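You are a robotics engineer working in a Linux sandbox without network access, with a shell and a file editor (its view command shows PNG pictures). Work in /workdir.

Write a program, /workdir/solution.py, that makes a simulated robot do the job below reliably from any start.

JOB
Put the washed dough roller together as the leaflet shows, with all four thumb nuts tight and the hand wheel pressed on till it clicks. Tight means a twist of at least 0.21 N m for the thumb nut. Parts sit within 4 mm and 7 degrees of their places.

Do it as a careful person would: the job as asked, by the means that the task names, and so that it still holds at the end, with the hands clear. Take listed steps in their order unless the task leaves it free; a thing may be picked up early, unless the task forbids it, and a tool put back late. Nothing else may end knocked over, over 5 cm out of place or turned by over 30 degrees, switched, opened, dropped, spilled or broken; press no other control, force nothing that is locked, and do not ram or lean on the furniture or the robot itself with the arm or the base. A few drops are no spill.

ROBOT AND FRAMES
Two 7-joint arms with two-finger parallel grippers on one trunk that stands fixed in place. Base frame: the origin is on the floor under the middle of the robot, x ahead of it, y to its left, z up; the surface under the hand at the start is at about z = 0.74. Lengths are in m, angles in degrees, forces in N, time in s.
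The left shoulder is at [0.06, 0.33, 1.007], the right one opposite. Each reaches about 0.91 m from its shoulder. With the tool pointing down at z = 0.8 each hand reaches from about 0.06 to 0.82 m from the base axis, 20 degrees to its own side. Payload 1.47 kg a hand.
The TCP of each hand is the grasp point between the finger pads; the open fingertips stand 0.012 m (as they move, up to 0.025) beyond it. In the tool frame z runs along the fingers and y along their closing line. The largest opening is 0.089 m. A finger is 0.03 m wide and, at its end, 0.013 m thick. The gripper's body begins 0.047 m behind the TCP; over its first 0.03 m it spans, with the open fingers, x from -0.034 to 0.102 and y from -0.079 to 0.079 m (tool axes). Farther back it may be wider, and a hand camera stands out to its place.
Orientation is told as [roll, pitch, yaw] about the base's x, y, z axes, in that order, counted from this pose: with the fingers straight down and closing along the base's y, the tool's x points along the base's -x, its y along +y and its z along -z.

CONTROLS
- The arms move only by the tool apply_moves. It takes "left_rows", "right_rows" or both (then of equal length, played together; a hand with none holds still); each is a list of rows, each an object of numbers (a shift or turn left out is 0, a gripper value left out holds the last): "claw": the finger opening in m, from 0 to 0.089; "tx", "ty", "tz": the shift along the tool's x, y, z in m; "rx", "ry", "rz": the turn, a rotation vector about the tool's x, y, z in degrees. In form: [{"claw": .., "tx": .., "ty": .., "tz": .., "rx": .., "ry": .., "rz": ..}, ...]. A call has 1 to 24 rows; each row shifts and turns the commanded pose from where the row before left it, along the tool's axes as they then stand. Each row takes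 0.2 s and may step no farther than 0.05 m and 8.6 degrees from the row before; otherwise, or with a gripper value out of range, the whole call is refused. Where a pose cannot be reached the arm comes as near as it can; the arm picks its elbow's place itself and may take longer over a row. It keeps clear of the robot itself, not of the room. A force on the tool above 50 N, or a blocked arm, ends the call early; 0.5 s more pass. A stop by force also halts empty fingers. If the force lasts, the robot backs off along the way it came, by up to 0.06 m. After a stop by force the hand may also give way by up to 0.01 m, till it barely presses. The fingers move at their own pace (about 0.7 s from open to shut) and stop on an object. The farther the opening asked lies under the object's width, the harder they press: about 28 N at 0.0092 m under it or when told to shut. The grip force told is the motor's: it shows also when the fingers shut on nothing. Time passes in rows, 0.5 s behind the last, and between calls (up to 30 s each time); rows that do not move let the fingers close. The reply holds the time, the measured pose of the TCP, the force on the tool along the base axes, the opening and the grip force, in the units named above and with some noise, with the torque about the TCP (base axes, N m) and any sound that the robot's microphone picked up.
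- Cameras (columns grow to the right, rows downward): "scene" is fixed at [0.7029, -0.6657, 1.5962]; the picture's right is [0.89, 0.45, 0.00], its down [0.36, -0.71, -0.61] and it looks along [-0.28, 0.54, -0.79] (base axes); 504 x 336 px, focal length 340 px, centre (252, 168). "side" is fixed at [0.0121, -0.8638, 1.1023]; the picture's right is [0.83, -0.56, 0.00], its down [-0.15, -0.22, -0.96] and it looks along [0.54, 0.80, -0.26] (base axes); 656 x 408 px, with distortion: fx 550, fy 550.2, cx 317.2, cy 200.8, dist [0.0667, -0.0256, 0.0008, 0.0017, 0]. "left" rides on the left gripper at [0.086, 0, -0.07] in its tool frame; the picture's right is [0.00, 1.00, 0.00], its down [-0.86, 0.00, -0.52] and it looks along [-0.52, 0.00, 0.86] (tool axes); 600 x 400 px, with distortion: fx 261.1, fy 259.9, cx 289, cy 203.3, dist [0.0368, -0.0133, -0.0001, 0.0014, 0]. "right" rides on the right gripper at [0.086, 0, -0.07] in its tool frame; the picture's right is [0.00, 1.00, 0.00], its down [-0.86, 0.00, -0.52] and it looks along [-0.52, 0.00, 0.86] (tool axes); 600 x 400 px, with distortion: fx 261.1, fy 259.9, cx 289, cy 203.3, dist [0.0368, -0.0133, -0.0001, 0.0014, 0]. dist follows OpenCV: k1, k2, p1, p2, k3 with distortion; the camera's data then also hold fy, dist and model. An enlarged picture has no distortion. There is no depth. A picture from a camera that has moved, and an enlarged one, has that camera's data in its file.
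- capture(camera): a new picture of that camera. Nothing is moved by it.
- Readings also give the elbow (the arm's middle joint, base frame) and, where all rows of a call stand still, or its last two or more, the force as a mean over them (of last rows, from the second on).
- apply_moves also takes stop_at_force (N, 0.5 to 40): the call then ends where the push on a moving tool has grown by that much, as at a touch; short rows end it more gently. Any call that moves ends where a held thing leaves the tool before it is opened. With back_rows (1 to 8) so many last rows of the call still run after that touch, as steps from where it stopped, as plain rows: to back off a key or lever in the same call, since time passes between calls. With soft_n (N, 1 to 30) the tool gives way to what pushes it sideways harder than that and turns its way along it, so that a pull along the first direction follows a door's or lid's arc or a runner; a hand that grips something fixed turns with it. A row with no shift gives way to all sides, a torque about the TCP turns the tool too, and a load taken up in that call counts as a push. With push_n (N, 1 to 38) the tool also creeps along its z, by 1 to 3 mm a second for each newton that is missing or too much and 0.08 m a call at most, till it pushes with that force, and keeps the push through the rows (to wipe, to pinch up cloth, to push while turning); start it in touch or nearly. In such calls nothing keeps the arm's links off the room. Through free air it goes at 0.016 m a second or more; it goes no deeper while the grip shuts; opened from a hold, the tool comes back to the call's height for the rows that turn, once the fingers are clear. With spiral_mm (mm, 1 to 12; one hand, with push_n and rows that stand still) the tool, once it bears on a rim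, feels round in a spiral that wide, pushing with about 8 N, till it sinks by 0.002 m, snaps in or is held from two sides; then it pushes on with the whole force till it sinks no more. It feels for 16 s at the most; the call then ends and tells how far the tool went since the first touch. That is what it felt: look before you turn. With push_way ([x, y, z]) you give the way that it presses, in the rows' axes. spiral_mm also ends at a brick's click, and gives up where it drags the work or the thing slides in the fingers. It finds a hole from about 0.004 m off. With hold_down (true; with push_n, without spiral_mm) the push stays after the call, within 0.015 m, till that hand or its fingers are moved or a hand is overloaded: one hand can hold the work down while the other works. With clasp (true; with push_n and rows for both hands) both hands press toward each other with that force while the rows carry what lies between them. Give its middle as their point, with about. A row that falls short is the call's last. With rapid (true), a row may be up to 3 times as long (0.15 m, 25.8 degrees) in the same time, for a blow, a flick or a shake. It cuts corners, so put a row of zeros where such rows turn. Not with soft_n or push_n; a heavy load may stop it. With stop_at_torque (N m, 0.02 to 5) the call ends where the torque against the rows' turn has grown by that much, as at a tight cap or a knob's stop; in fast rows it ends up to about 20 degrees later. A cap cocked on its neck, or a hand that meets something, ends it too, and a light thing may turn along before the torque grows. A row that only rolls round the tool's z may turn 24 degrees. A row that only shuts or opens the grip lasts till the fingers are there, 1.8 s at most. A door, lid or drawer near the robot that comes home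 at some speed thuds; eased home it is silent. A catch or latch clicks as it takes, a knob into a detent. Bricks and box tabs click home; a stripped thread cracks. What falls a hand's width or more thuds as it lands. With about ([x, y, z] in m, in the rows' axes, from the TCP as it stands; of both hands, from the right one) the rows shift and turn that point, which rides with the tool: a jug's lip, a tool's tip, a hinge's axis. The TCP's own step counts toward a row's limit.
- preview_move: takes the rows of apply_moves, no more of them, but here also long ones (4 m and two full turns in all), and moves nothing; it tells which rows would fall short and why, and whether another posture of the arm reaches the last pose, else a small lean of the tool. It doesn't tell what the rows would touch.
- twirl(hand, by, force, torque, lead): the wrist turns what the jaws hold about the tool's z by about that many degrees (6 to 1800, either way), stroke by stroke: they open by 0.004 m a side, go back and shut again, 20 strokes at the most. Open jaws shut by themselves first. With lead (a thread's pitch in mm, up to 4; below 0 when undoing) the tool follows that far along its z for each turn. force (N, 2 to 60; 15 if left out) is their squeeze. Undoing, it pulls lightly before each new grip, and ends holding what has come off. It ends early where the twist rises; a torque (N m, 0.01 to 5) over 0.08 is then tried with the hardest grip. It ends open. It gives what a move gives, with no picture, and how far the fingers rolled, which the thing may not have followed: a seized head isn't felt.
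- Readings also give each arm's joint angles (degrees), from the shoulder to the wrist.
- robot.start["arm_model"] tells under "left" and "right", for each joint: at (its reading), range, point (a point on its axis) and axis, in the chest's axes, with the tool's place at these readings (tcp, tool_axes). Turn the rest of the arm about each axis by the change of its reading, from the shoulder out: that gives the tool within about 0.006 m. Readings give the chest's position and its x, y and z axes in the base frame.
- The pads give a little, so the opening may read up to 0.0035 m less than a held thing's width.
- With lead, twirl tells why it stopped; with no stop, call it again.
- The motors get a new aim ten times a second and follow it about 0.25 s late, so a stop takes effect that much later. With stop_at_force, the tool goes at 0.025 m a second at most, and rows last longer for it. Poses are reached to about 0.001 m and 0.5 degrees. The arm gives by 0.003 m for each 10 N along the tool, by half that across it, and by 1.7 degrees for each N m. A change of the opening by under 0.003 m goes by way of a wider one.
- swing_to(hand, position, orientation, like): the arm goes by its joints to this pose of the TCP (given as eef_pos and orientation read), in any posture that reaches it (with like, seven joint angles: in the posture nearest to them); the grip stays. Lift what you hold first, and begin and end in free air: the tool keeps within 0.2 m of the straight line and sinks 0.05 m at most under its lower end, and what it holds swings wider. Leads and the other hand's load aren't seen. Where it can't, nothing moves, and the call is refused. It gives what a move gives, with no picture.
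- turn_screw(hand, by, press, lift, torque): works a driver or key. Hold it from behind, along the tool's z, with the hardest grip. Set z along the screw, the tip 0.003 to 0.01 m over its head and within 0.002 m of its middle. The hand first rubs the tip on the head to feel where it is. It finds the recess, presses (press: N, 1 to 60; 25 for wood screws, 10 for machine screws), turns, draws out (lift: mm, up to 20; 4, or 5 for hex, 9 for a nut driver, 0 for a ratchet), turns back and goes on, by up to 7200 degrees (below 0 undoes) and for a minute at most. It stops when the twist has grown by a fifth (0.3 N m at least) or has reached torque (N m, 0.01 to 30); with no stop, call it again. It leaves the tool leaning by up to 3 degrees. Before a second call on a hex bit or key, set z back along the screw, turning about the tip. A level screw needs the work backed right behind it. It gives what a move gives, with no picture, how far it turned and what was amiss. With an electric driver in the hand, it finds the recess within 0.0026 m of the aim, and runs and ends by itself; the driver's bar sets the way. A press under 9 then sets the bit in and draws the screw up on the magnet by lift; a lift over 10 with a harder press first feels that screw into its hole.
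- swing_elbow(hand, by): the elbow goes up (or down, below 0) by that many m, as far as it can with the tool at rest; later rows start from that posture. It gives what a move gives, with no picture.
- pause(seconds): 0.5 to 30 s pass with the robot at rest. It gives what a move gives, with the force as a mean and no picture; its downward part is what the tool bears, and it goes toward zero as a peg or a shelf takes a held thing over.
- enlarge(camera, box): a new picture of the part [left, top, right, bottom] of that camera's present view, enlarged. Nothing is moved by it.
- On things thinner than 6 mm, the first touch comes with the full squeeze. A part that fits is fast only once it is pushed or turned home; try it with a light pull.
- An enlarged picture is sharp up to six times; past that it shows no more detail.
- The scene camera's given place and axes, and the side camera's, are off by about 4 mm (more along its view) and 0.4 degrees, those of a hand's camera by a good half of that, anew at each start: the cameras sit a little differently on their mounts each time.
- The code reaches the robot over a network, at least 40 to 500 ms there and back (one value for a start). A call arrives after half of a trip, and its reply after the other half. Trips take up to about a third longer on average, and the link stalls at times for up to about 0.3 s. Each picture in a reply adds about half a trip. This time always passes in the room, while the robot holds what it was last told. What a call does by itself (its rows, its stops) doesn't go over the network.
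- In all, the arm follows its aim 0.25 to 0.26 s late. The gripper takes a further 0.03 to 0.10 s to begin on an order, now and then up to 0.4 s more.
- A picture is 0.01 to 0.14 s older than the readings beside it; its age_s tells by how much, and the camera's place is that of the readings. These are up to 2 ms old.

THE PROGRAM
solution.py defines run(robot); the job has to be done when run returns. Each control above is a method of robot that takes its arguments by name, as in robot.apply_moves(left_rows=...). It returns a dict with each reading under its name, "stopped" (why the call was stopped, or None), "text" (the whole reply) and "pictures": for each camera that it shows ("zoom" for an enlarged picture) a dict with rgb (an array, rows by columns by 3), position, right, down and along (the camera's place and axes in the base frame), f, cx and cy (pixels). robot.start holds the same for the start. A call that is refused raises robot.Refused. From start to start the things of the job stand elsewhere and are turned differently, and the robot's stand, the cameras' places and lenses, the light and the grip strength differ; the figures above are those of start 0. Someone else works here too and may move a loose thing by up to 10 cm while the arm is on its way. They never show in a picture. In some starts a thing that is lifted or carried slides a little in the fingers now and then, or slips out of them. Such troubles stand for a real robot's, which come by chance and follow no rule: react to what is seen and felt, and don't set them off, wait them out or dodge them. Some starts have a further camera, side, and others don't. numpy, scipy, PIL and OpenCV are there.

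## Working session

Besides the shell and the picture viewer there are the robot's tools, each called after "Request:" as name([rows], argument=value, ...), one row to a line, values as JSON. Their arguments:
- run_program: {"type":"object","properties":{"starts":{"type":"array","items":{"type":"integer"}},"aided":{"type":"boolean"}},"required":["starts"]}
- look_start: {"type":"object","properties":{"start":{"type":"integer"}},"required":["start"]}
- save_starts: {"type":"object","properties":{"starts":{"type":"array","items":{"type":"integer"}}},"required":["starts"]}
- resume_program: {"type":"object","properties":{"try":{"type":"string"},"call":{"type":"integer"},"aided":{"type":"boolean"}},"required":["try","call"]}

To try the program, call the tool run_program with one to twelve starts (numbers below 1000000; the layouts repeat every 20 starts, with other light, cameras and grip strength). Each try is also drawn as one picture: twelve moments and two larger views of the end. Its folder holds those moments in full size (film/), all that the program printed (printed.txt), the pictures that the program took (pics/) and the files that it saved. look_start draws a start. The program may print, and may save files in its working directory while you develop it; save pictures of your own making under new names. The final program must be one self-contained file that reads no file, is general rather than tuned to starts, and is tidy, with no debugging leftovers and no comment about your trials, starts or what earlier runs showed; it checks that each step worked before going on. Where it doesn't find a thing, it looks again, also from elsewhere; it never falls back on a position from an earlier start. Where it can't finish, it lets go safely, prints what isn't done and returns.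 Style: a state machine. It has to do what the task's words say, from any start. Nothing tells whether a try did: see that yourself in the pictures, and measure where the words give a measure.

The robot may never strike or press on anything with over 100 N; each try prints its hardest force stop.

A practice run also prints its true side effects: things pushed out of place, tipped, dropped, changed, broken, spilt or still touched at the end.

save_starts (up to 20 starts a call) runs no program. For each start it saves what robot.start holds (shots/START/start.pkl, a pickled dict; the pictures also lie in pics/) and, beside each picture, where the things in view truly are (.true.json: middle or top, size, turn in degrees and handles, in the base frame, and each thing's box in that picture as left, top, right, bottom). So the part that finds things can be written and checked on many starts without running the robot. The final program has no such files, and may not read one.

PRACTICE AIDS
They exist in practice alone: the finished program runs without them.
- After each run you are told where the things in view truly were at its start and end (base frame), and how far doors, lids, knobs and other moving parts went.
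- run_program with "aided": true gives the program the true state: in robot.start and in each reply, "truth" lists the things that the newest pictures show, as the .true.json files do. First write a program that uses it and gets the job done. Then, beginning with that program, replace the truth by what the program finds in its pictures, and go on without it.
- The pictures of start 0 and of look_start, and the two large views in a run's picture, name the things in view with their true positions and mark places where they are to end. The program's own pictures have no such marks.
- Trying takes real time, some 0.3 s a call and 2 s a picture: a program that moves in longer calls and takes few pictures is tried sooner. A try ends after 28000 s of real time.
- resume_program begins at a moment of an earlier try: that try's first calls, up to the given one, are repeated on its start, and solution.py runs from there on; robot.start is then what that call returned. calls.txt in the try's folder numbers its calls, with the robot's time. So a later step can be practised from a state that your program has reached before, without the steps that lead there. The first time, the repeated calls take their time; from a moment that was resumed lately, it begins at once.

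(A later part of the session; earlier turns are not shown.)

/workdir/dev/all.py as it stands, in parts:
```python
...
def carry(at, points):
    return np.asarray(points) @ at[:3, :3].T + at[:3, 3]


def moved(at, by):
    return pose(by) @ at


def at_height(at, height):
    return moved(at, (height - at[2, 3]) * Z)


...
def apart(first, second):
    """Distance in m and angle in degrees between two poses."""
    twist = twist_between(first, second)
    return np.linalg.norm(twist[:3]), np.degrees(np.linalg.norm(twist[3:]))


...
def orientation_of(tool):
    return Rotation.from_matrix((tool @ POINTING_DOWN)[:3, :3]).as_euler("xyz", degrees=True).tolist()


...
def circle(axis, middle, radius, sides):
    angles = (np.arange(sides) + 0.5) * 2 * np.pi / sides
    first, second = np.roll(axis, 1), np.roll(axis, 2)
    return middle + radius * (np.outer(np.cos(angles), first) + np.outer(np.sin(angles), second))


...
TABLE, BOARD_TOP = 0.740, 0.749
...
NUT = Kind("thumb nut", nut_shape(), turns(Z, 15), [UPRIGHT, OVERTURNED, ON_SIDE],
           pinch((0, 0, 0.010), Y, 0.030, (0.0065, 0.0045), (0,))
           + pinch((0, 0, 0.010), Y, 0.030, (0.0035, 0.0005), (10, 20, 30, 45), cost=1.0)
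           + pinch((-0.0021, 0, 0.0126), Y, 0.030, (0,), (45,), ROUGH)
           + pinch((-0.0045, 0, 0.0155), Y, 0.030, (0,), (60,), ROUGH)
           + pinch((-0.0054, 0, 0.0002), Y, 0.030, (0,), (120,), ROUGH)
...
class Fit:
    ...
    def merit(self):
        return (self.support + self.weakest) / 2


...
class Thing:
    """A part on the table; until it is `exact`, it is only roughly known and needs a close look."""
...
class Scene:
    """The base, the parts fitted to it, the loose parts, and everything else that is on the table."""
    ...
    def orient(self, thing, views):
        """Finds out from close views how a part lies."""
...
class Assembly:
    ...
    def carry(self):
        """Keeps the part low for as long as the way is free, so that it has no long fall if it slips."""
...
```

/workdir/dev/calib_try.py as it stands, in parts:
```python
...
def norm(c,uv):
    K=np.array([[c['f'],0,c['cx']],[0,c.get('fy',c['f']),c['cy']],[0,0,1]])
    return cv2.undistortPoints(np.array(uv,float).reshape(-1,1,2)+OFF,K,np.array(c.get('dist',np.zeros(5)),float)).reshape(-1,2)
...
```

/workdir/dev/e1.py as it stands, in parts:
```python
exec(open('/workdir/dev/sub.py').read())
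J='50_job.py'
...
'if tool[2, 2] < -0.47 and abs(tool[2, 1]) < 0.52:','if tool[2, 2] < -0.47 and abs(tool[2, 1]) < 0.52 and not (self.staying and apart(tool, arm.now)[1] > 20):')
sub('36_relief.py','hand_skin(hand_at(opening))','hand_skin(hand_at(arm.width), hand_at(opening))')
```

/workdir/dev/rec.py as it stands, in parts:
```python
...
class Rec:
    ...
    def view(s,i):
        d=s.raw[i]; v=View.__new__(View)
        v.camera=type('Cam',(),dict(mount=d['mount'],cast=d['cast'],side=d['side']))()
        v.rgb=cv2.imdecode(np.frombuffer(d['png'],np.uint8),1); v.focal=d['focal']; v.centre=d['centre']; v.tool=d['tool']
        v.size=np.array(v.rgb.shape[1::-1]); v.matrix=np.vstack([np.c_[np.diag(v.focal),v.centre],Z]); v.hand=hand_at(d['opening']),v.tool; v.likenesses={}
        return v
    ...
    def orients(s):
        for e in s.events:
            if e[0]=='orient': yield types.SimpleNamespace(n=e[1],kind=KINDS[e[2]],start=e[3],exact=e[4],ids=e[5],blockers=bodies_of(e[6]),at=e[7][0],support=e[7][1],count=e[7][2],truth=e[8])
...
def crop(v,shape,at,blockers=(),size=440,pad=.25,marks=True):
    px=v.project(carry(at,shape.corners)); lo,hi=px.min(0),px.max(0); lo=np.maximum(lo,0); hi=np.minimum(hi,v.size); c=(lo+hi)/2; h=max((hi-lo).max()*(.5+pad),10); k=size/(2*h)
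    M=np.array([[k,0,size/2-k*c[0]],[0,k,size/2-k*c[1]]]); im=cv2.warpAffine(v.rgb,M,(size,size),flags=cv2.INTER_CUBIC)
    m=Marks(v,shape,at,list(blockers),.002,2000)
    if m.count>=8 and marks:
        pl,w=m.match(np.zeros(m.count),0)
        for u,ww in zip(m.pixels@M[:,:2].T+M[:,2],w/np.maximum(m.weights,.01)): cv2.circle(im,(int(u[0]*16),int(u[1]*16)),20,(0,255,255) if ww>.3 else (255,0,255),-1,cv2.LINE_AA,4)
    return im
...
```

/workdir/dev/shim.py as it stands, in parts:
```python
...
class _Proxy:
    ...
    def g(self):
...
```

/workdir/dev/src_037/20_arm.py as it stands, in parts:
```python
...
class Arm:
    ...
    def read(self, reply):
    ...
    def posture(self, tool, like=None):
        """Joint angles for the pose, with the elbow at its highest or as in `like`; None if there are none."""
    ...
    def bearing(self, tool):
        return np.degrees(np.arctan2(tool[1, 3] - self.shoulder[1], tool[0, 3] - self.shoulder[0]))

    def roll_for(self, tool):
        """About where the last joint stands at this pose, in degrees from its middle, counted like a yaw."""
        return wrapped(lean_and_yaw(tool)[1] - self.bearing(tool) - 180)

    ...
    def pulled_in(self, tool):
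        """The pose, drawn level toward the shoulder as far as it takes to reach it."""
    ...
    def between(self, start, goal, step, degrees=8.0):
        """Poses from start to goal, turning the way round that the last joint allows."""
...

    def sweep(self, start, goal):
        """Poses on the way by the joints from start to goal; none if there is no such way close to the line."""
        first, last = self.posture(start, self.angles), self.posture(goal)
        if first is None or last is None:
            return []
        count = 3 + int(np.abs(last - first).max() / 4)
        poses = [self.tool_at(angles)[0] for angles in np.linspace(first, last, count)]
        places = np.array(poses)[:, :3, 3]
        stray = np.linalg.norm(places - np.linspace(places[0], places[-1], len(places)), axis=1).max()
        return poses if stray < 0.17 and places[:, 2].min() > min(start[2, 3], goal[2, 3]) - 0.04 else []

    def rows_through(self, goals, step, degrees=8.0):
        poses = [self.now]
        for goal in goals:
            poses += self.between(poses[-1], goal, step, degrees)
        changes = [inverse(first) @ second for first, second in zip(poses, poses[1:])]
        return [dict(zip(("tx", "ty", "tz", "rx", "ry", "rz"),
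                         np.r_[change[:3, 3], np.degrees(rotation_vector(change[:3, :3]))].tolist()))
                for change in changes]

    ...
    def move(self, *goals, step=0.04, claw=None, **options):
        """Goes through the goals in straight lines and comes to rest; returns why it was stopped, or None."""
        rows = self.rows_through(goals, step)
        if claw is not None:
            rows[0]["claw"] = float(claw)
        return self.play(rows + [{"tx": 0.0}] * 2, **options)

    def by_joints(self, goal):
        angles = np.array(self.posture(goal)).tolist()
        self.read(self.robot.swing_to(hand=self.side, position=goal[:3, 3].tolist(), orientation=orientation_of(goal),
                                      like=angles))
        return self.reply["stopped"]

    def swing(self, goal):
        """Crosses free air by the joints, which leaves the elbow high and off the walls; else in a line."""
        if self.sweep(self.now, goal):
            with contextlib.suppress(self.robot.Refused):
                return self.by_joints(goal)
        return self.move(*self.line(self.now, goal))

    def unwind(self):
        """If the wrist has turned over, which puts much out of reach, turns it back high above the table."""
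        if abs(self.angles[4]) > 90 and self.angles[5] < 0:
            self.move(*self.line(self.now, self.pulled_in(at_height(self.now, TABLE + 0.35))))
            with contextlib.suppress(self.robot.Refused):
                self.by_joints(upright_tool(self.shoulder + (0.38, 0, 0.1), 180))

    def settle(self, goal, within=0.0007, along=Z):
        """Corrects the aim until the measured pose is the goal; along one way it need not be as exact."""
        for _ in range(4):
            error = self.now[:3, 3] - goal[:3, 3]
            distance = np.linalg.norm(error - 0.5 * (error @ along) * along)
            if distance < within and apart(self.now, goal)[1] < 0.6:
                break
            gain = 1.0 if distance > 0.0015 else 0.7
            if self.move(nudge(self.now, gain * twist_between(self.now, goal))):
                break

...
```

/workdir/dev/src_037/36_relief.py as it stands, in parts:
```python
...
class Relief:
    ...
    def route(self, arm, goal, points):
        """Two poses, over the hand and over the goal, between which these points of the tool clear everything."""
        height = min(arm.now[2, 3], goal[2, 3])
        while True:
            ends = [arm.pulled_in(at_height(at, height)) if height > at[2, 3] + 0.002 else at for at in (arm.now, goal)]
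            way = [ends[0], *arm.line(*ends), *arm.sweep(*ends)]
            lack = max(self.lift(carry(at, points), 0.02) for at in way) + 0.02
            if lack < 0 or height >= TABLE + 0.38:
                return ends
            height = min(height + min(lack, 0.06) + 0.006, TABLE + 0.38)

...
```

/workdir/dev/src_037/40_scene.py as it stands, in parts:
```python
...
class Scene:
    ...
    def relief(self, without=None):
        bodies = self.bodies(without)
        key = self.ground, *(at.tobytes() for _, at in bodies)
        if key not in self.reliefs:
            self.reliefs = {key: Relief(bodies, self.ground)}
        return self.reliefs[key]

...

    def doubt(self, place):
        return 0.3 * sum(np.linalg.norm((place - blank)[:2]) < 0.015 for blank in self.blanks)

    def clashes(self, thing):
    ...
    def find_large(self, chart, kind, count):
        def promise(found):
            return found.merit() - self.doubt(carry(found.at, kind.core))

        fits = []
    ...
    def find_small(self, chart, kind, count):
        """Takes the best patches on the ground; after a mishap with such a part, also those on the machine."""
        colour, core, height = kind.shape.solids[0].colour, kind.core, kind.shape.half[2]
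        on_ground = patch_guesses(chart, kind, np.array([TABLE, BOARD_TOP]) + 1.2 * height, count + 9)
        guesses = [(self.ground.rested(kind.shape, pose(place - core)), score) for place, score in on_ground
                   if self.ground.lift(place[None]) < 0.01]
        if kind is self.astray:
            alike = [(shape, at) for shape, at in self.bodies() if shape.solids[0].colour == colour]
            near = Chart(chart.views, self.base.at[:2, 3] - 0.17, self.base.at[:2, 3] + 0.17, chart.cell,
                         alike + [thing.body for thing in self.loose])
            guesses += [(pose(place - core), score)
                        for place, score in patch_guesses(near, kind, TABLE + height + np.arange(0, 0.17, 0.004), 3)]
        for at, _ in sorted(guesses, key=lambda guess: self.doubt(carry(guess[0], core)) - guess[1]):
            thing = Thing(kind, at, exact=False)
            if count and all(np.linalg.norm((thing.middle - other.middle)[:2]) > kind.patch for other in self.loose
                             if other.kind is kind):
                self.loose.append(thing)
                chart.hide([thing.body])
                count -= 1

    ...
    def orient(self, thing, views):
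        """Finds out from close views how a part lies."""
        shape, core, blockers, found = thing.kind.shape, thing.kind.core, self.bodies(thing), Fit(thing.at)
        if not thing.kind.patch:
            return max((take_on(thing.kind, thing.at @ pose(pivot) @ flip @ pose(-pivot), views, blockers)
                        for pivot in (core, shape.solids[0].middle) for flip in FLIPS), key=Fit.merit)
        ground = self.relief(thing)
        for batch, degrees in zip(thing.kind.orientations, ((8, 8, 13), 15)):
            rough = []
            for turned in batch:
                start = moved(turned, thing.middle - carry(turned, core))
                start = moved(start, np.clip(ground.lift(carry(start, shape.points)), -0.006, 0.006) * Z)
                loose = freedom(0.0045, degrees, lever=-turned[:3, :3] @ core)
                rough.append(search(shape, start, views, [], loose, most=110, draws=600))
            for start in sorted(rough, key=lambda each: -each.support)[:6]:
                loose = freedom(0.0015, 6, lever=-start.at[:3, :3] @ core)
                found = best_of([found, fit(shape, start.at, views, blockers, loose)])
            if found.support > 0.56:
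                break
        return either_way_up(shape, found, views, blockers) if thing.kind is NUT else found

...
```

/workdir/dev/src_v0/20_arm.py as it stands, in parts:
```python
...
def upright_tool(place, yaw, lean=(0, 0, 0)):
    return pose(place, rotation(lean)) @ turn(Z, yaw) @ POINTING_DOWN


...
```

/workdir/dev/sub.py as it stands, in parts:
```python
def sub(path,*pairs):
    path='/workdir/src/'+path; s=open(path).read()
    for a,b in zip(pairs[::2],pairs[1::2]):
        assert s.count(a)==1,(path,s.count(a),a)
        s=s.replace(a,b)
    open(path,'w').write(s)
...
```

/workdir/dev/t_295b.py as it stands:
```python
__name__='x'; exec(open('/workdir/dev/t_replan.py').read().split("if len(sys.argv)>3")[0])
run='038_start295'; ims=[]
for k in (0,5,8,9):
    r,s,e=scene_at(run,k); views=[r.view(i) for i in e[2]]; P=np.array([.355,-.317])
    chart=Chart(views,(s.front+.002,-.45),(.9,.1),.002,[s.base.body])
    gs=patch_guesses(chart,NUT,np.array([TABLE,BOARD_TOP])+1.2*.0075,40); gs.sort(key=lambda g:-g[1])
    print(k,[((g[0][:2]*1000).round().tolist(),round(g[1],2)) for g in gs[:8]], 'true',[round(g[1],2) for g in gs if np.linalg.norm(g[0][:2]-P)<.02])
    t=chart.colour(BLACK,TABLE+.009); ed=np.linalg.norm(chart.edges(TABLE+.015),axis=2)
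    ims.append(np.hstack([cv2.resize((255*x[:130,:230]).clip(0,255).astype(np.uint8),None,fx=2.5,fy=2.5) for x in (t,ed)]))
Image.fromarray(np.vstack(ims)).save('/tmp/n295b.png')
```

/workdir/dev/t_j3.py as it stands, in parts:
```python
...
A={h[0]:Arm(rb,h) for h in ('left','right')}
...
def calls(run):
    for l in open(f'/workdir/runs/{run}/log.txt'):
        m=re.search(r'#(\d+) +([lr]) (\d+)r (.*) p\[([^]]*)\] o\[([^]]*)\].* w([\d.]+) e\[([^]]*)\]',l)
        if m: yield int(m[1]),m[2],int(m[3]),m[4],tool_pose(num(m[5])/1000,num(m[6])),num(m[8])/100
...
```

```bash
cd /workdir; cat > /tmp/e3.py <<'EOF'
exec(open('/workdir/dev/sub.py').read())
sub('20_arm.py',
'''    def sweep(self, start, goal):
''','''    def sweep(self, start, goal, like=None):
''',
'''self.posture(start, self.angles), self.posture(goal)''','''self.posture(start, like), self.posture(goal)''',
'''    def rows_through(self''','''    def legs(self, start, goal):
        """The stops on the way to the goal, each with the sweep that leads to it; a long way may have to be halved."""
        line, whole = self.line(start, goal), self.sweep(start, goal, self.angles)
        if whole or apart(start, goal)[0] < 0.25:
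            return [(goal, whole)]
        half = line[len(line) // 2]
        return [(half, self.sweep(start, half, self.angles)), (goal, self.sweep(half, goal))]

    def rows_through(self''')
between('20_arm.py', '    def by_joints(self, goal):', '    def settle(', '''    def by_joints(self, goal):
        """Goes to the goal in the usual posture; tells whether the robot found a way."""
        place, angles = goal[:3, 3].tolist(), np.array(self.posture(goal)).tolist()
        try:
            self.read(self.robot.swing_to(hand=self.side, position=place, orientation=orientation_of(goal), like=angles))
        except self.robot.Refused:
            return False
        return True

    def swing(self, goal):
        """Crosses free air by the joints, which leaves the elbow high and off the walls; else in a line."""
        for stop, sweep in self.legs(self.now, goal):
            if not (sweep and self.by_joints(stop)):
                self.move(*self.line(self.now, stop))
            if self.reply["stopped"]:
                break
        return self.reply["stopped"]

    def unwind(self):
        """A twisted upper arm sends the elbow out and an overturned wrist loses reach: both are put right high up."""
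        if abs(self.angles[2]) > 45 or (abs(self.angles[4]) > 90 and self.angles[5] < 0):
            over = self.pulled_in(at_height(self.now, TABLE + 0.35))
            self.move(*self.line(self.now, over))
            self.by_joints(self.pulled_in(upright_tool(over[:3, 3], self.bearing(over) + 180)))

''')
sub('36_relief.py','''            way = [ends[0], *arm.line(*ends), *arm.sweep(*ends)]
''','''            way = [ends[0], *arm.line(*ends), *(at for _, sweep in arm.legs(*ends) for at in sweep)]
''')
EOF
python /tmp/e3.py; awk 'length>120' src/*.py
cat > dev/t_legs.py <<'EOF'
import sys; a=sys.argv; sys.argv=a[:1]
exec(open('/workdir/dev/t_j3.py').read())
import collections; C=collections.Counter()
for p in sorted(glob.glob('/workdir/runs/03[78]*/log.txt')):
    run=p.split('/')[-2]; last={}
    for n,h,rows,opt,tool,e in calls(run):
        if h in last and rows and np.linalg.norm((tool-last[h])[:2,3])>.12:
            arm=A[h]; q=arm.posture(last[h])
            if q is None: C['no start posture']+=1; print(run,n,'no start posture')
            else:
                arm.now,arm.angles=last[h],np.array(q); arm.roll=arm.sign*q[6]
                L=arm.legs(arm.now,tool); key=tuple(bool(s) for _,s in L); C[key]+=1
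                if not all(key): print(run,n,h,key,(last[h][:3,3]*1000).round(),(tool[:3,3]*1000).round(),arm.posture(tool) is None,round(arm.roll),round(arm.roll_for(tool)))
        last[h]=tool
print(C)
EOF
python dev/t_legs.py; sed -i 's/,\[s.base.body\])/,[])/' dev/t_295b.py; python dev/t_295b.py
```

```text
            self.read(self.robot.swing_to(hand=self.side, position=place, orientation=orientation_of(goal), like=angles))
Counter({(True, True): 126, (True,): 62})
0 [([653.0, -202.0], np.float64(0.78)), ([374.0, 40.0], np.float64(0.73)), ([302.0, -314.0], np.float64(0.68)), ([358.0, -310.0], np.float64(0.47)), ([649.0, -366.0], np.float64(0.37)), ([510.0, -206.0], np.float64(0.32)), ([416.0, -254.0], np.float64(0.31)), ([802.0, -378.0], np.float64(0.28))] true [np.float64(0.47)]
5 [([653.0, -200.0], np.float64(0.82)), ([302.0, -316.0], np.float64(0.7)), ([360.0, -312.0], np.float64(0.48)), ([510.0, -206.0], np.float64(0.44)), ([326.0, -354.0], np.float64(0.24)), ([670.0, -18.0], np.float64(0.22)), ([653.0, -372.0], np.float64(0.22)), ([262.0, 88.0], np.float64(0.21))] true [np.float64(0.48)]
8 [([360.0, -312.0], np.float64(0.49)), ([512.0, -204.0], np.float64(0.43)), ([324.0, -354.0], np.float64(0.23)), ([682.0, 62.0], np.float64(0.23)), ([669.0, -18.0], np.float64(0.22)), ([544.0, -366.0], np.float64(0.21)), ([262.0, 88.0], np.float64(0.2)), ([657.0, -372.0], np.float64(0.2))] true [np.float64(0.49)]
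9 [([360.0, -310.0], np.float64(0.5)), ([516.0, -204.0], np.float64(0.39)), ([647.0, -364.0], np.float64(0.37)), ([676.0, -20.0], np.float64(0.26)), ([332.0, -348.0], np.float64(0.25)), ([540.0, -356.0], np.float64(0.22)), ([672.0, 80.0], np.float64(0.22)), ([790.0, -374.0], np.float64(0.21))] true [np.float64(0.5)]
```

View /tmp/n295b.png

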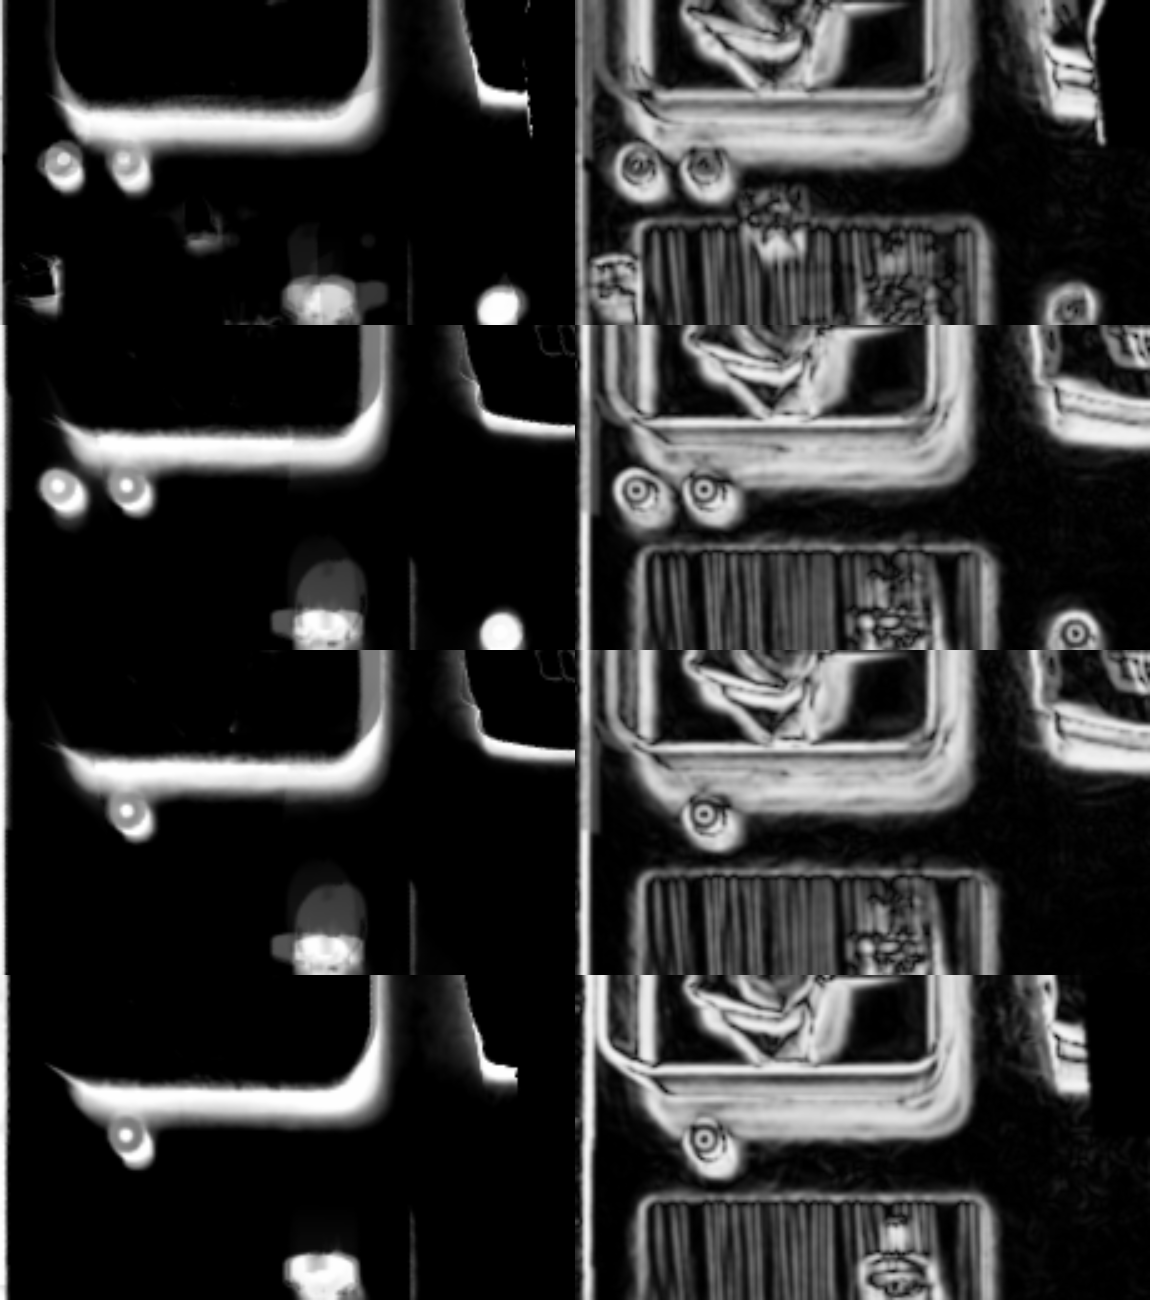

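```bash
cd /workdir; cat > dev/t_or2.py <<'EOF'
__name__='x'; import sys; a=sys.argv; sys.argv=a[:1]
exec(open('/workdir/dev/t_replan.py').read())
def redo(r,o,start=None):
    s=Scene(); g=None
    for e in r.events:
        if e[0]=='ground': g=e
        if e[0]=='orient' and e[1]==o.n: break
    s.ground.heights[:]=cv2.imdecode(np.frombuffer(g[1],np.uint8),-1).view(np.int16)
    s.bodies=lambda without=None:o.blockers
    return s.orient(Thing(o.kind,o.start if start is None else start,o.exact),[r.view(i) for i in o.ids])
if a[1]=='one':
    r=Rec('038_start295'); o=[o for o in r.orients() if o.n==175][0]; print(carry(o.start,NUT.core))
    for d in ((0,0),(-.002,-.003),(-.005,-.008)):
        f=redo(r,o,moved(o.start,(*d,0))); print(d,round(f.support,2),round(f.weakest,2),carry(f.at,NUT.core)*1000,f.at[2,:3])
    Image.fromarray(np.hstack([crop(r.view(i),NUT.shape,o.start,o.blockers,pad=.8) for i in o.ids])).save('/tmp/o.png')
else:
    for p in sorted(glob.glob('/workdir/runs/03[0-278]*/rec.pkl'))[int(a[1])::2]:
        run=p.split('/')[-2]; r=Rec(run)
        for o in r.orients():
            if o.kind.patch and o.support<.5:
                f=redo(r,o); print(run,o.n,o.kind.name,(carry(o.start,o.kind.core)*1000).round(),f'{o.support:.2f} -> {f.support:.2f}/{f.weakest:.2f}',f.at[2,:3].round(1),((carry(f.at,o.kind.core)-carry(o.start,o.kind.core))*1000).round(),flush=True)
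EOF
python dev/t_or2.py one; grep -n "def search" -A32 src/32_fit.py
```

```text
[ 0.36 -0.31  0.75]
(0, 0) 0.35 0.24 [ 353.79 -315.87  753.81] [-0.81 -0.03  0.59]
(-0.002, -0.003) 0.57 0.49 [ 354.65 -319.63  747.35] [0.   0.01 1.  ]
(-0.005, -0.008) 0.57 0.52 [ 354.72 -319.61  747.44] [0.01 0.02 1.  ]
119:def search(shape, start, views, blockers, loose, most=260, draws=1200):
120-    """A rough fit: the pose, within the freedom, that meets the most edges."""
121-    at_middle = loose[:3] + np.cross(loose[3:].T, start[:3, :3] @ shape.middle).T
122-    reach = np.linalg.norm(at_middle, 2) + np.linalg.norm(loose[3:], 2) * np.linalg.norm(shape.half) * 0.6
123-    marks = marks_in(views, shape, start, blockers, 1.6 * reach, most)
124-    if not marks:
125-        return Fit(start)
126-    chance, best = np.random.default_rng(0), np.zeros((1, 6))
127-    for share, count in ((1.0, draws), (0.35, draws // 20), (0.15, draws // 20)):
128-        twists = np.repeat(best, count, axis=0)
129-        twists = np.vstack([best, twists + share * chance.uniform(-1.3, 1.3, twists.shape) @ loose.T])
130-        scores = sum(each.scores(twists, 0.17 * reach * share ** 0.5) for each in marks)
131-        best = twists[np.argsort(-scores)[:8]]
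132-    count = sum(each.count for each in marks)
133-    return Fit(nudge(start, best[0]), scores.max() / count, count)
134-
135-
136-def fit(shape, start, views, blockers, loose, wide=True):
137-    """Fits a shape to the views, from a start that is off by about the freedom `loose` at most."""
138-    at = search(shape, start, views, blockers, loose).at if wide else start
139-    for blurs in ((0.0012, 0.001, 0.0008, 0.0006), (0.0005, 0.0003, 0.0)):
140-        marks = marks_in(views, shape, at, blockers, 0.003)
141-        if not marks:
142-            return Fit(start)
143-        gone, change = np.linalg.pinv(loose) @ twist_between(start, at), np.zeros(6)
144-        for blur in blurs:
145-            normal, pulls = np.eye(6), -gone
146-            for each in marks:
147-                rates = each.rates @ loose
148-                places, weights = each.match(rates @ change, blur)
149-                weighted = rates.T * weights / (2 * each.noise ** 2)
150-                normal, pulls = normal + weighted @ rates, pulls + weighted @ places
151-            change = np.linalg.solve(normal, pulls)
```

View /tmp/o.png

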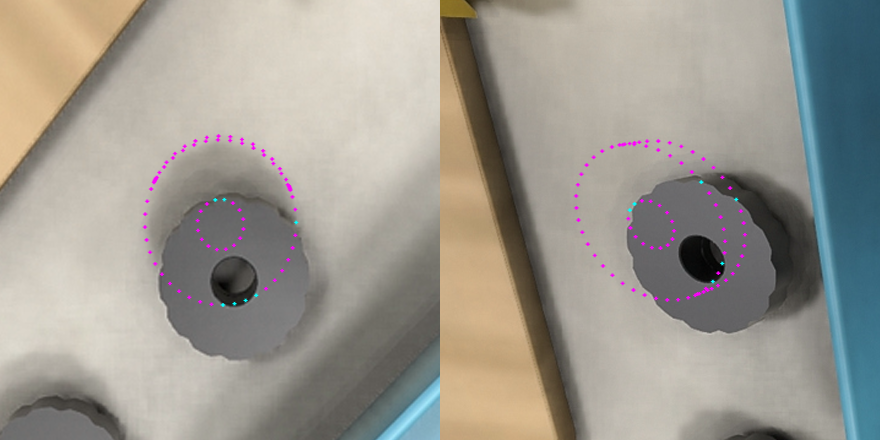

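```bash
cd /workdir; cat > /tmp/e4.py <<'EOF'
exec(open('/workdir/dev/sub.py').read())
sub('20_arm.py',
'''        place, angles = goal[:3, 3].tolist(), np.array(self.posture(goal)).tolist()
        try:
            self.read(self.robot.swing_to(hand=self.side, position=place, orientation=orientation_of(goal), like=angles))
''','''        try:
            self.read(self.robot.swing_to(hand=self.side, position=goal[:3, 3].tolist(),
                                          orientation=orientation_of(goal), like=np.array(self.posture(goal)).tolist()))
''')
sub('40_scene.py',
'''    def doubt(self, place):
        return 0.3 * sum(np.linalg.norm((place - blank)[:2]) < 0.015 for blank in self.blanks)
''','''    def trust(self, place):
        """The share of its score that a find keeps, after the close looks that showed nothing at its place."""
        return 0.6 ** sum(np.linalg.norm((place - blank)[:2]) < 0.015 for blank in self.blanks)
''',
'''            return found.merit() - self.doubt(carry(found.at, kind.core))
''','''            return found.merit() * self.trust(carry(found.at, kind.core))
''',
'''key=lambda guess: self.doubt(carry(guess[0], core)) - guess[1]):''','''key=lambda guess: -guess[1] * self.trust(carry(guess[0], core))):''',
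'''        """Finds out from close views how a part lies."""
''','''        """Finds out from close views how a part lies; a small one may be beside where its patch was seen."""
''',
'''        ground = self.relief(thing)
        for batch, degrees in zip(thing.kind.orientations, ((8, 8, 13), 15)):
            rough = []
            for turned in batch:
                start = moved(turned, thing.middle - carry(turned, core))
''','''        ground, (resting, leaning) = self.relief(thing), thing.kind.orientations
        here, beside = [thing.middle], circle(Z, thing.middle, 0.009, 6)
        for places, batch, degrees in ((here, resting, (8, 8, 13)), (here, leaning, 15), (beside, resting, (8, 8, 13))):
            rough = []
            for place, turned in itertools.product(places, batch):
                start = moved(turned, place - carry(turned, core))
''')
EOF
python /tmp/e4.py; awk 'length>120' src/*.py; grep -n "doubt" src/*.py; python dev/t_or2.py one; (timeout 400 python dev/t_or2.py 0 > /tmp/a.txt 2>&1 & sleep 2; timeout 400 python dev/t_or2.py 1 > /tmp/b.txt 2>&1; wait); cat /tmp/a.txt /tmp/b.txt | sort
```

```text
[ 0.36 -0.31  0.75]
(0, 0) 0.57 0.51 [ 354.62 -319.58  747.41] [-0.01  0.02  1.  ]
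(-0.002, -0.003) 0.57 0.49 [ 354.65 -319.63  747.35] [0.   0.01 1.  ]
(-0.005, -0.008) 0.57 0.52 [ 354.72 -319.61  747.44] [0.01 0.02 1.  ]
030_start257 505 thumb nut [398. -13. 747.] 0.48 -> 0.48/0.12 [ 0.2  1.  -0.2] [11.  8.  8.]
030_start257 531 thumb nut [534. 111. 747.] 0.27 -> 0.35/0.10 [0.  1.  0.1] [-17.  -7.   7.]
032_start272 443 thumb nut [824. 247. 747.] 0.23 -> 0.23/0.03 [0.2 0.9 0.3] [ 6.  5. -2.]
032_start276 597 hand wheel [874. 356. 766.] 0.19 -> 0.18/0.03 [0.1 0.1 1. ] [-7.  4.  8.]
037_start289 595 thumb nut [ 430. -351.  747.] 0.47 -> 0.55/0.49 [-0. -0.  1.] [ -5. -12.   0.]
037_start292 424 thumb nut [824. 247. 747.] 0.19 -> 0.19/0.03 [-0.9  0.1  0.3] [-8. -5. 15.]
038_start295 175 thumb nut [ 360. -311.  747.] 0.35 -> 0.57/0.51 [-0.  0.  1.] [-6. -9. -0.]
038_start295 340 thumb nut [ 460. -171.  756.] 0.48 -> 0.56/0.30 [-0.8  0.5  0. ] [-1. -5.  3.]
038_start295 528 thumb nut [ 461. -175.  762.] 0.01 -> 0.03/0.00 [-0.1  0.1  1. ] [15. -6.  1.]
038_start295 556 thumb nut [678. -26. 747.] 0.23 -> 0.24/0.13 [-0.1  1.  -0.1] [-5. -2. 10.]
038_start295 581 thumb nut [260. 231. 747.] 0.25 -> 0.26/0.07 [0.1 1.  0.1] [ -1. -12.  16.]
038_start295 694 thumb nut [ 647. -363.  747.] 0.11 -> 0.14/0.02 [ 0.1  1.  -0.2] [ 7. -4.  2.]
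038_start295 722 thumb nut [ 328. -352.  798.] 0.18 -> 0.20/0.04 [-0.1  1.  -0.1] [  9.   4. -11.]
038_start295 747 thumb nut [260. 123. 747.] 0.25 -> 0.24/0.01 [-1.  -0.1  0.2] [-1.  0.  0.]
038_start295 768 thumb nut [412. 283. 747.] 0.26 -> 0.29/0.09 [-0.9  0.1  0.5] [-6.  1.  1.]
038_start295 792 thumb nut [ 534. -358.  798.] 0.19 -> 0.20/0.07 [0. 1. 0.] [ 5.  4. -1.]
038_start295 817 thumb nut [ 554. -487.  798.] 0.31 -> 0.33/0.02 [0.  1.  0.1] [ 3.  5. -9.]
038_start295 838 thumb nut [ 786. -369.  747.] 0.16 -> 0.20/0.01 [-0.7  0.6  0.4] [ 2.  2. 11.]
038_start295 863 thumb nut [770. 366. 902.] 0.26 -> 0.23/0.03 [0.  1.  0.1] [  9. -10. -11.]
038_start298 170 gap block [358. -12. 924.] 0.05 -> 0.06/0.01 [-0.2  0.8 -0.5] [ -5.  10. -10.]
```

```bash
cd /workdir && cat build.sh && ls dev | head -80 && ls runs | tail -5 && diff -r src dev/src_037 | head -200
```

```text
#!/bin/bash
# build.sh [extra files...] : src/*.py (+ extras) -> solution.py
cd /workdir; cat src/[0-9]*.py "$@" > solution.py; python -m py_compile solution.py && wc -l solution.py
all.py
brief.py
c2a.txt
c2b.txt
calib_try.py
cfgA.py
cfgB.py
cfgC.py
collect.py
collect_drops.py
dims.py
dims_state.pkl
drops.py
e1.py
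lg.sh
lib0.py
lib1.py
mos.py
n2a.txt
n2b.txt
off.py
p1.py
p2.py
p3.py
p4.py
p5.py
p6.py
proto_lib.py
rec.py
s7
shim.py
show.py
slides.py
src_018
src_022
src_025
src_031
src_032
src_032b
src_037
src_v0
stack.py
sub.py
surveys.py
t1.py
t2.py
t3.py
t4.py
t5.py
t_271.py
t_271b.py
t_295.py
t_295b.py
t_block.py
t_c1.py
t_c2.py
t_c3.py
t_c4.py
t_cal.py
t_cal2.py
t_chart.py
t_d.py
t_drop0.py
t_drop1.py
t_drop2.py
t_drop3.py
t_find.py
t_flip.py
t_flipw.py
t_flipx.py
t_j3.py
t_later.py
t_leaf.py
t_lean.py
t_lean2.py
t_lean3.py
t_legs.py
t_m.py
t_mc.py
t_n1.py
038_start302
038_start303
038_start304
038_start305
038_start306
diff -r src/20_arm.py dev/src_037/20_arm.py
113c113
<     def sweep(self, start, goal, like=None):
---
>     def sweep(self, start, goal):
115c115
<         first, last = self.posture(start, like), self.posture(goal)
---
>         first, last = self.posture(start, self.angles), self.posture(goal)
124,131d123
<     def legs(self, start, goal):
<         """The stops on the way to the goal, each with the sweep that leads to it; a long way may have to be halved."""
<         line, whole = self.line(start, goal), self.sweep(start, goal, self.angles)
<         if whole or apart(start, goal)[0] < 0.25:
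<             return [(goal, whole)]
<         half = line[len(line) // 2]
<         return [(half, self.sweep(start, half, self.angles)), (goal, self.sweep(half, goal))]
< 
166,172c158,161
<         """Goes to the goal in the usual posture; tells whether the robot found a way."""
<         try:
<             self.read(self.robot.swing_to(hand=self.side, position=goal[:3, 3].tolist(),
<                                           orientation=orientation_of(goal), like=np.array(self.posture(goal)).tolist()))
<         except self.robot.Refused:
<             return False
<         return True
---
>         angles = np.array(self.posture(goal)).tolist()
>         self.read(self.robot.swing_to(hand=self.side, position=goal[:3, 3].tolist(), orientation=orientation_of(goal),
>                                       like=angles))
>         return self.reply["stopped"]
176,181c165,168
<         for stop, sweep in self.legs(self.now, goal):
<             if not (sweep and self.by_joints(stop)):
<                 self.move(*self.line(self.now, stop))
<             if self.reply["stopped"]:
<                 break
<         return self.reply["stopped"]
---
>         if self.sweep(self.now, goal):
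>             with contextlib.suppress(self.robot.Refused):
>                 return self.by_joints(goal)
>         return self.move(*self.line(self.now, goal))
184,188c171,175
<         """A twisted upper arm sends the elbow out and an overturned wrist loses reach: both are put right high up."""
<         if abs(self.angles[2]) > 45 or (abs(self.angles[4]) > 90 and self.angles[5] < 0):
<             over = self.pulled_in(at_height(self.now, TABLE + 0.35))
<             self.move(*self.line(self.now, over))
<             self.by_joints(self.pulled_in(upright_tool(over[:3, 3], self.bearing(over) + 180)))
---
>         """If the wrist has turned over, which puts much out of reach, turns it back high above the table."""
>         if abs(self.angles[4]) > 90 and self.angles[5] < 0:
>             self.move(*self.line(self.now, self.pulled_in(at_height(self.now, TABLE + 0.35))))
>             with contextlib.suppress(self.robot.Refused):
>                 self.by_joints(upright_tool(self.shoulder + (0.38, 0, 0.1), 180))
diff -r src/36_relief.py dev/src_037/36_relief.py
67c67
<             way = [ends[0], *arm.line(*ends), *(at for _, sweep in arm.legs(*ends) for at in sweep)]
---
>             way = [ends[0], *arm.line(*ends), *arm.sweep(*ends)]
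diff -r src/40_scene.py dev/src_037/40_scene.py
124,126c124,125
<     def trust(self, place):
<         """The share of its score that a find keeps, after the close looks that showed nothing at its place."""
<         return 0.6 ** sum(np.linalg.norm((place - blank)[:2]) < 0.015 for blank in self.blanks)
---
>     def doubt(self, place):
>         return 0.3 * sum(np.linalg.norm((place - blank)[:2]) < 0.015 for blank in self.blanks)
151c150
<             return found.merit() * self.trust(carry(found.at, kind.core))
---
>             return found.merit() - self.doubt(carry(found.at, kind.core))
178c177
<         for at, _ in sorted(guesses, key=lambda guess: -guess[1] * self.trust(carry(guess[0], core))):
---
>         for at, _ in sorted(guesses, key=lambda guess: self.doubt(carry(guess[0], core)) - guess[1]):
202c201
<         """Finds out from close views how a part lies; a small one may be beside where its patch was seen."""
---
>         """Finds out from close views how a part lies."""
207,209c206,207
<         ground, (resting, leaning) = self.relief(thing), thing.kind.orientations
<         here, beside = [thing.middle], circle(Z, thing.middle, 0.009, 6)
<         for places, batch, degrees in ((here, resting, (8, 8, 13)), (here, leaning, 15), (beside, resting, (8, 8, 13))):
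---
>         ground = self.relief(thing)
>         for batch, degrees in zip(thing.kind.orientations, ((8, 8, 13), 15)):
211,212c209,210
<             for place, turned in itertools.product(places, batch):
<                 start = moved(turned, place - carry(turned, core))
---
>             for turned in batch:
>                 start = moved(turned, thing.middle - carry(turned, core))
```

```bash
cd /workdir && cp -r src dev/src_039 && ./build.sh dev/shim.py && cat dev/t_j3.py && nproc
```

```text
2433 solution.py
exec(open('/workdir/dev/off.py').read())
import re
from scipy.optimize import least_squares
d=pickle.load(open(sorted(glob.glob('/workdir/shots/*/start.pkl'))[0],'rb')); rb=types.SimpleNamespace(start=d)
A={h[0]:Arm(rb,h) for h in ('left','right')}
def elbow(arm,q):
    at=np.eye(4)
    for (point,axis,first),a in list(zip(arm.joints,q))[:3]: at=at@pose(point)@turn(axis,a-first)@pose(-point)
    return carry(at,arm.joints[3][0])
def ik(arm,tool,e,q0):
    f=lambda q: np.r_[twist_between(arm.tool_at(q)[0],tool)*(1,1,1,.2,.2,.2),elbow(arm,q)-e]
    r=least_squares(f,q0,x_scale=50,max_nfev=25); return r.x,np.abs(r.fun).max()
num=lambda s: np.array(s.split(),float)
def calls(run):
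    for l in open(f'/workdir/runs/{run}/log.txt'):
        m=re.search(r'#(\d+) +([lr]) (\d+)r (.*) p\[([^]]*)\] o\[([^]]*)\].* w([\d.]+) e\[([^]]*)\]',l)
        if m: yield int(m[1]),m[2],int(m[3]),m[4],tool_pose(num(m[5])/1000,num(m[6])),num(m[8])/100
if len(sys.argv)>1 and sys.argv[1]=='q':
    q=None
    for n,h,rows,opt,tool,e in calls(sys.argv[2]):
        if h=='l' and int(sys.argv[3])<=n<=int(sys.argv[4]):
            if q is None or 'like' in opt: q=np.array(A[h].posture(tool))
            q,err=ik(A[h],tool,e,q); print(n,rows,(tool[:3,3]*1000).round(),q.round(),round(err,4))
elif len(sys.argv)>1 and sys.argv[1]=='all':
    for p in sorted(glob.glob('/workdir/runs/03[0-278]*/log.txt')):
        run=p.split('/')[-2]; last={}; out=[]; top=0
        for n,h,rows,opt,tool,e in calls(run):
            if h in last and rows and np.linalg.norm((tool-last[h])[:2,3])>.12: out.append(f'{h}{n}:{np.linalg.norm((tool-last[h])[:2,3]):.2f}')
            last[h]=tool
            if h=='l': top=max(top,e[1])
        print(run,f'elbow y {top:.2f}',' '.join(out))
2
```

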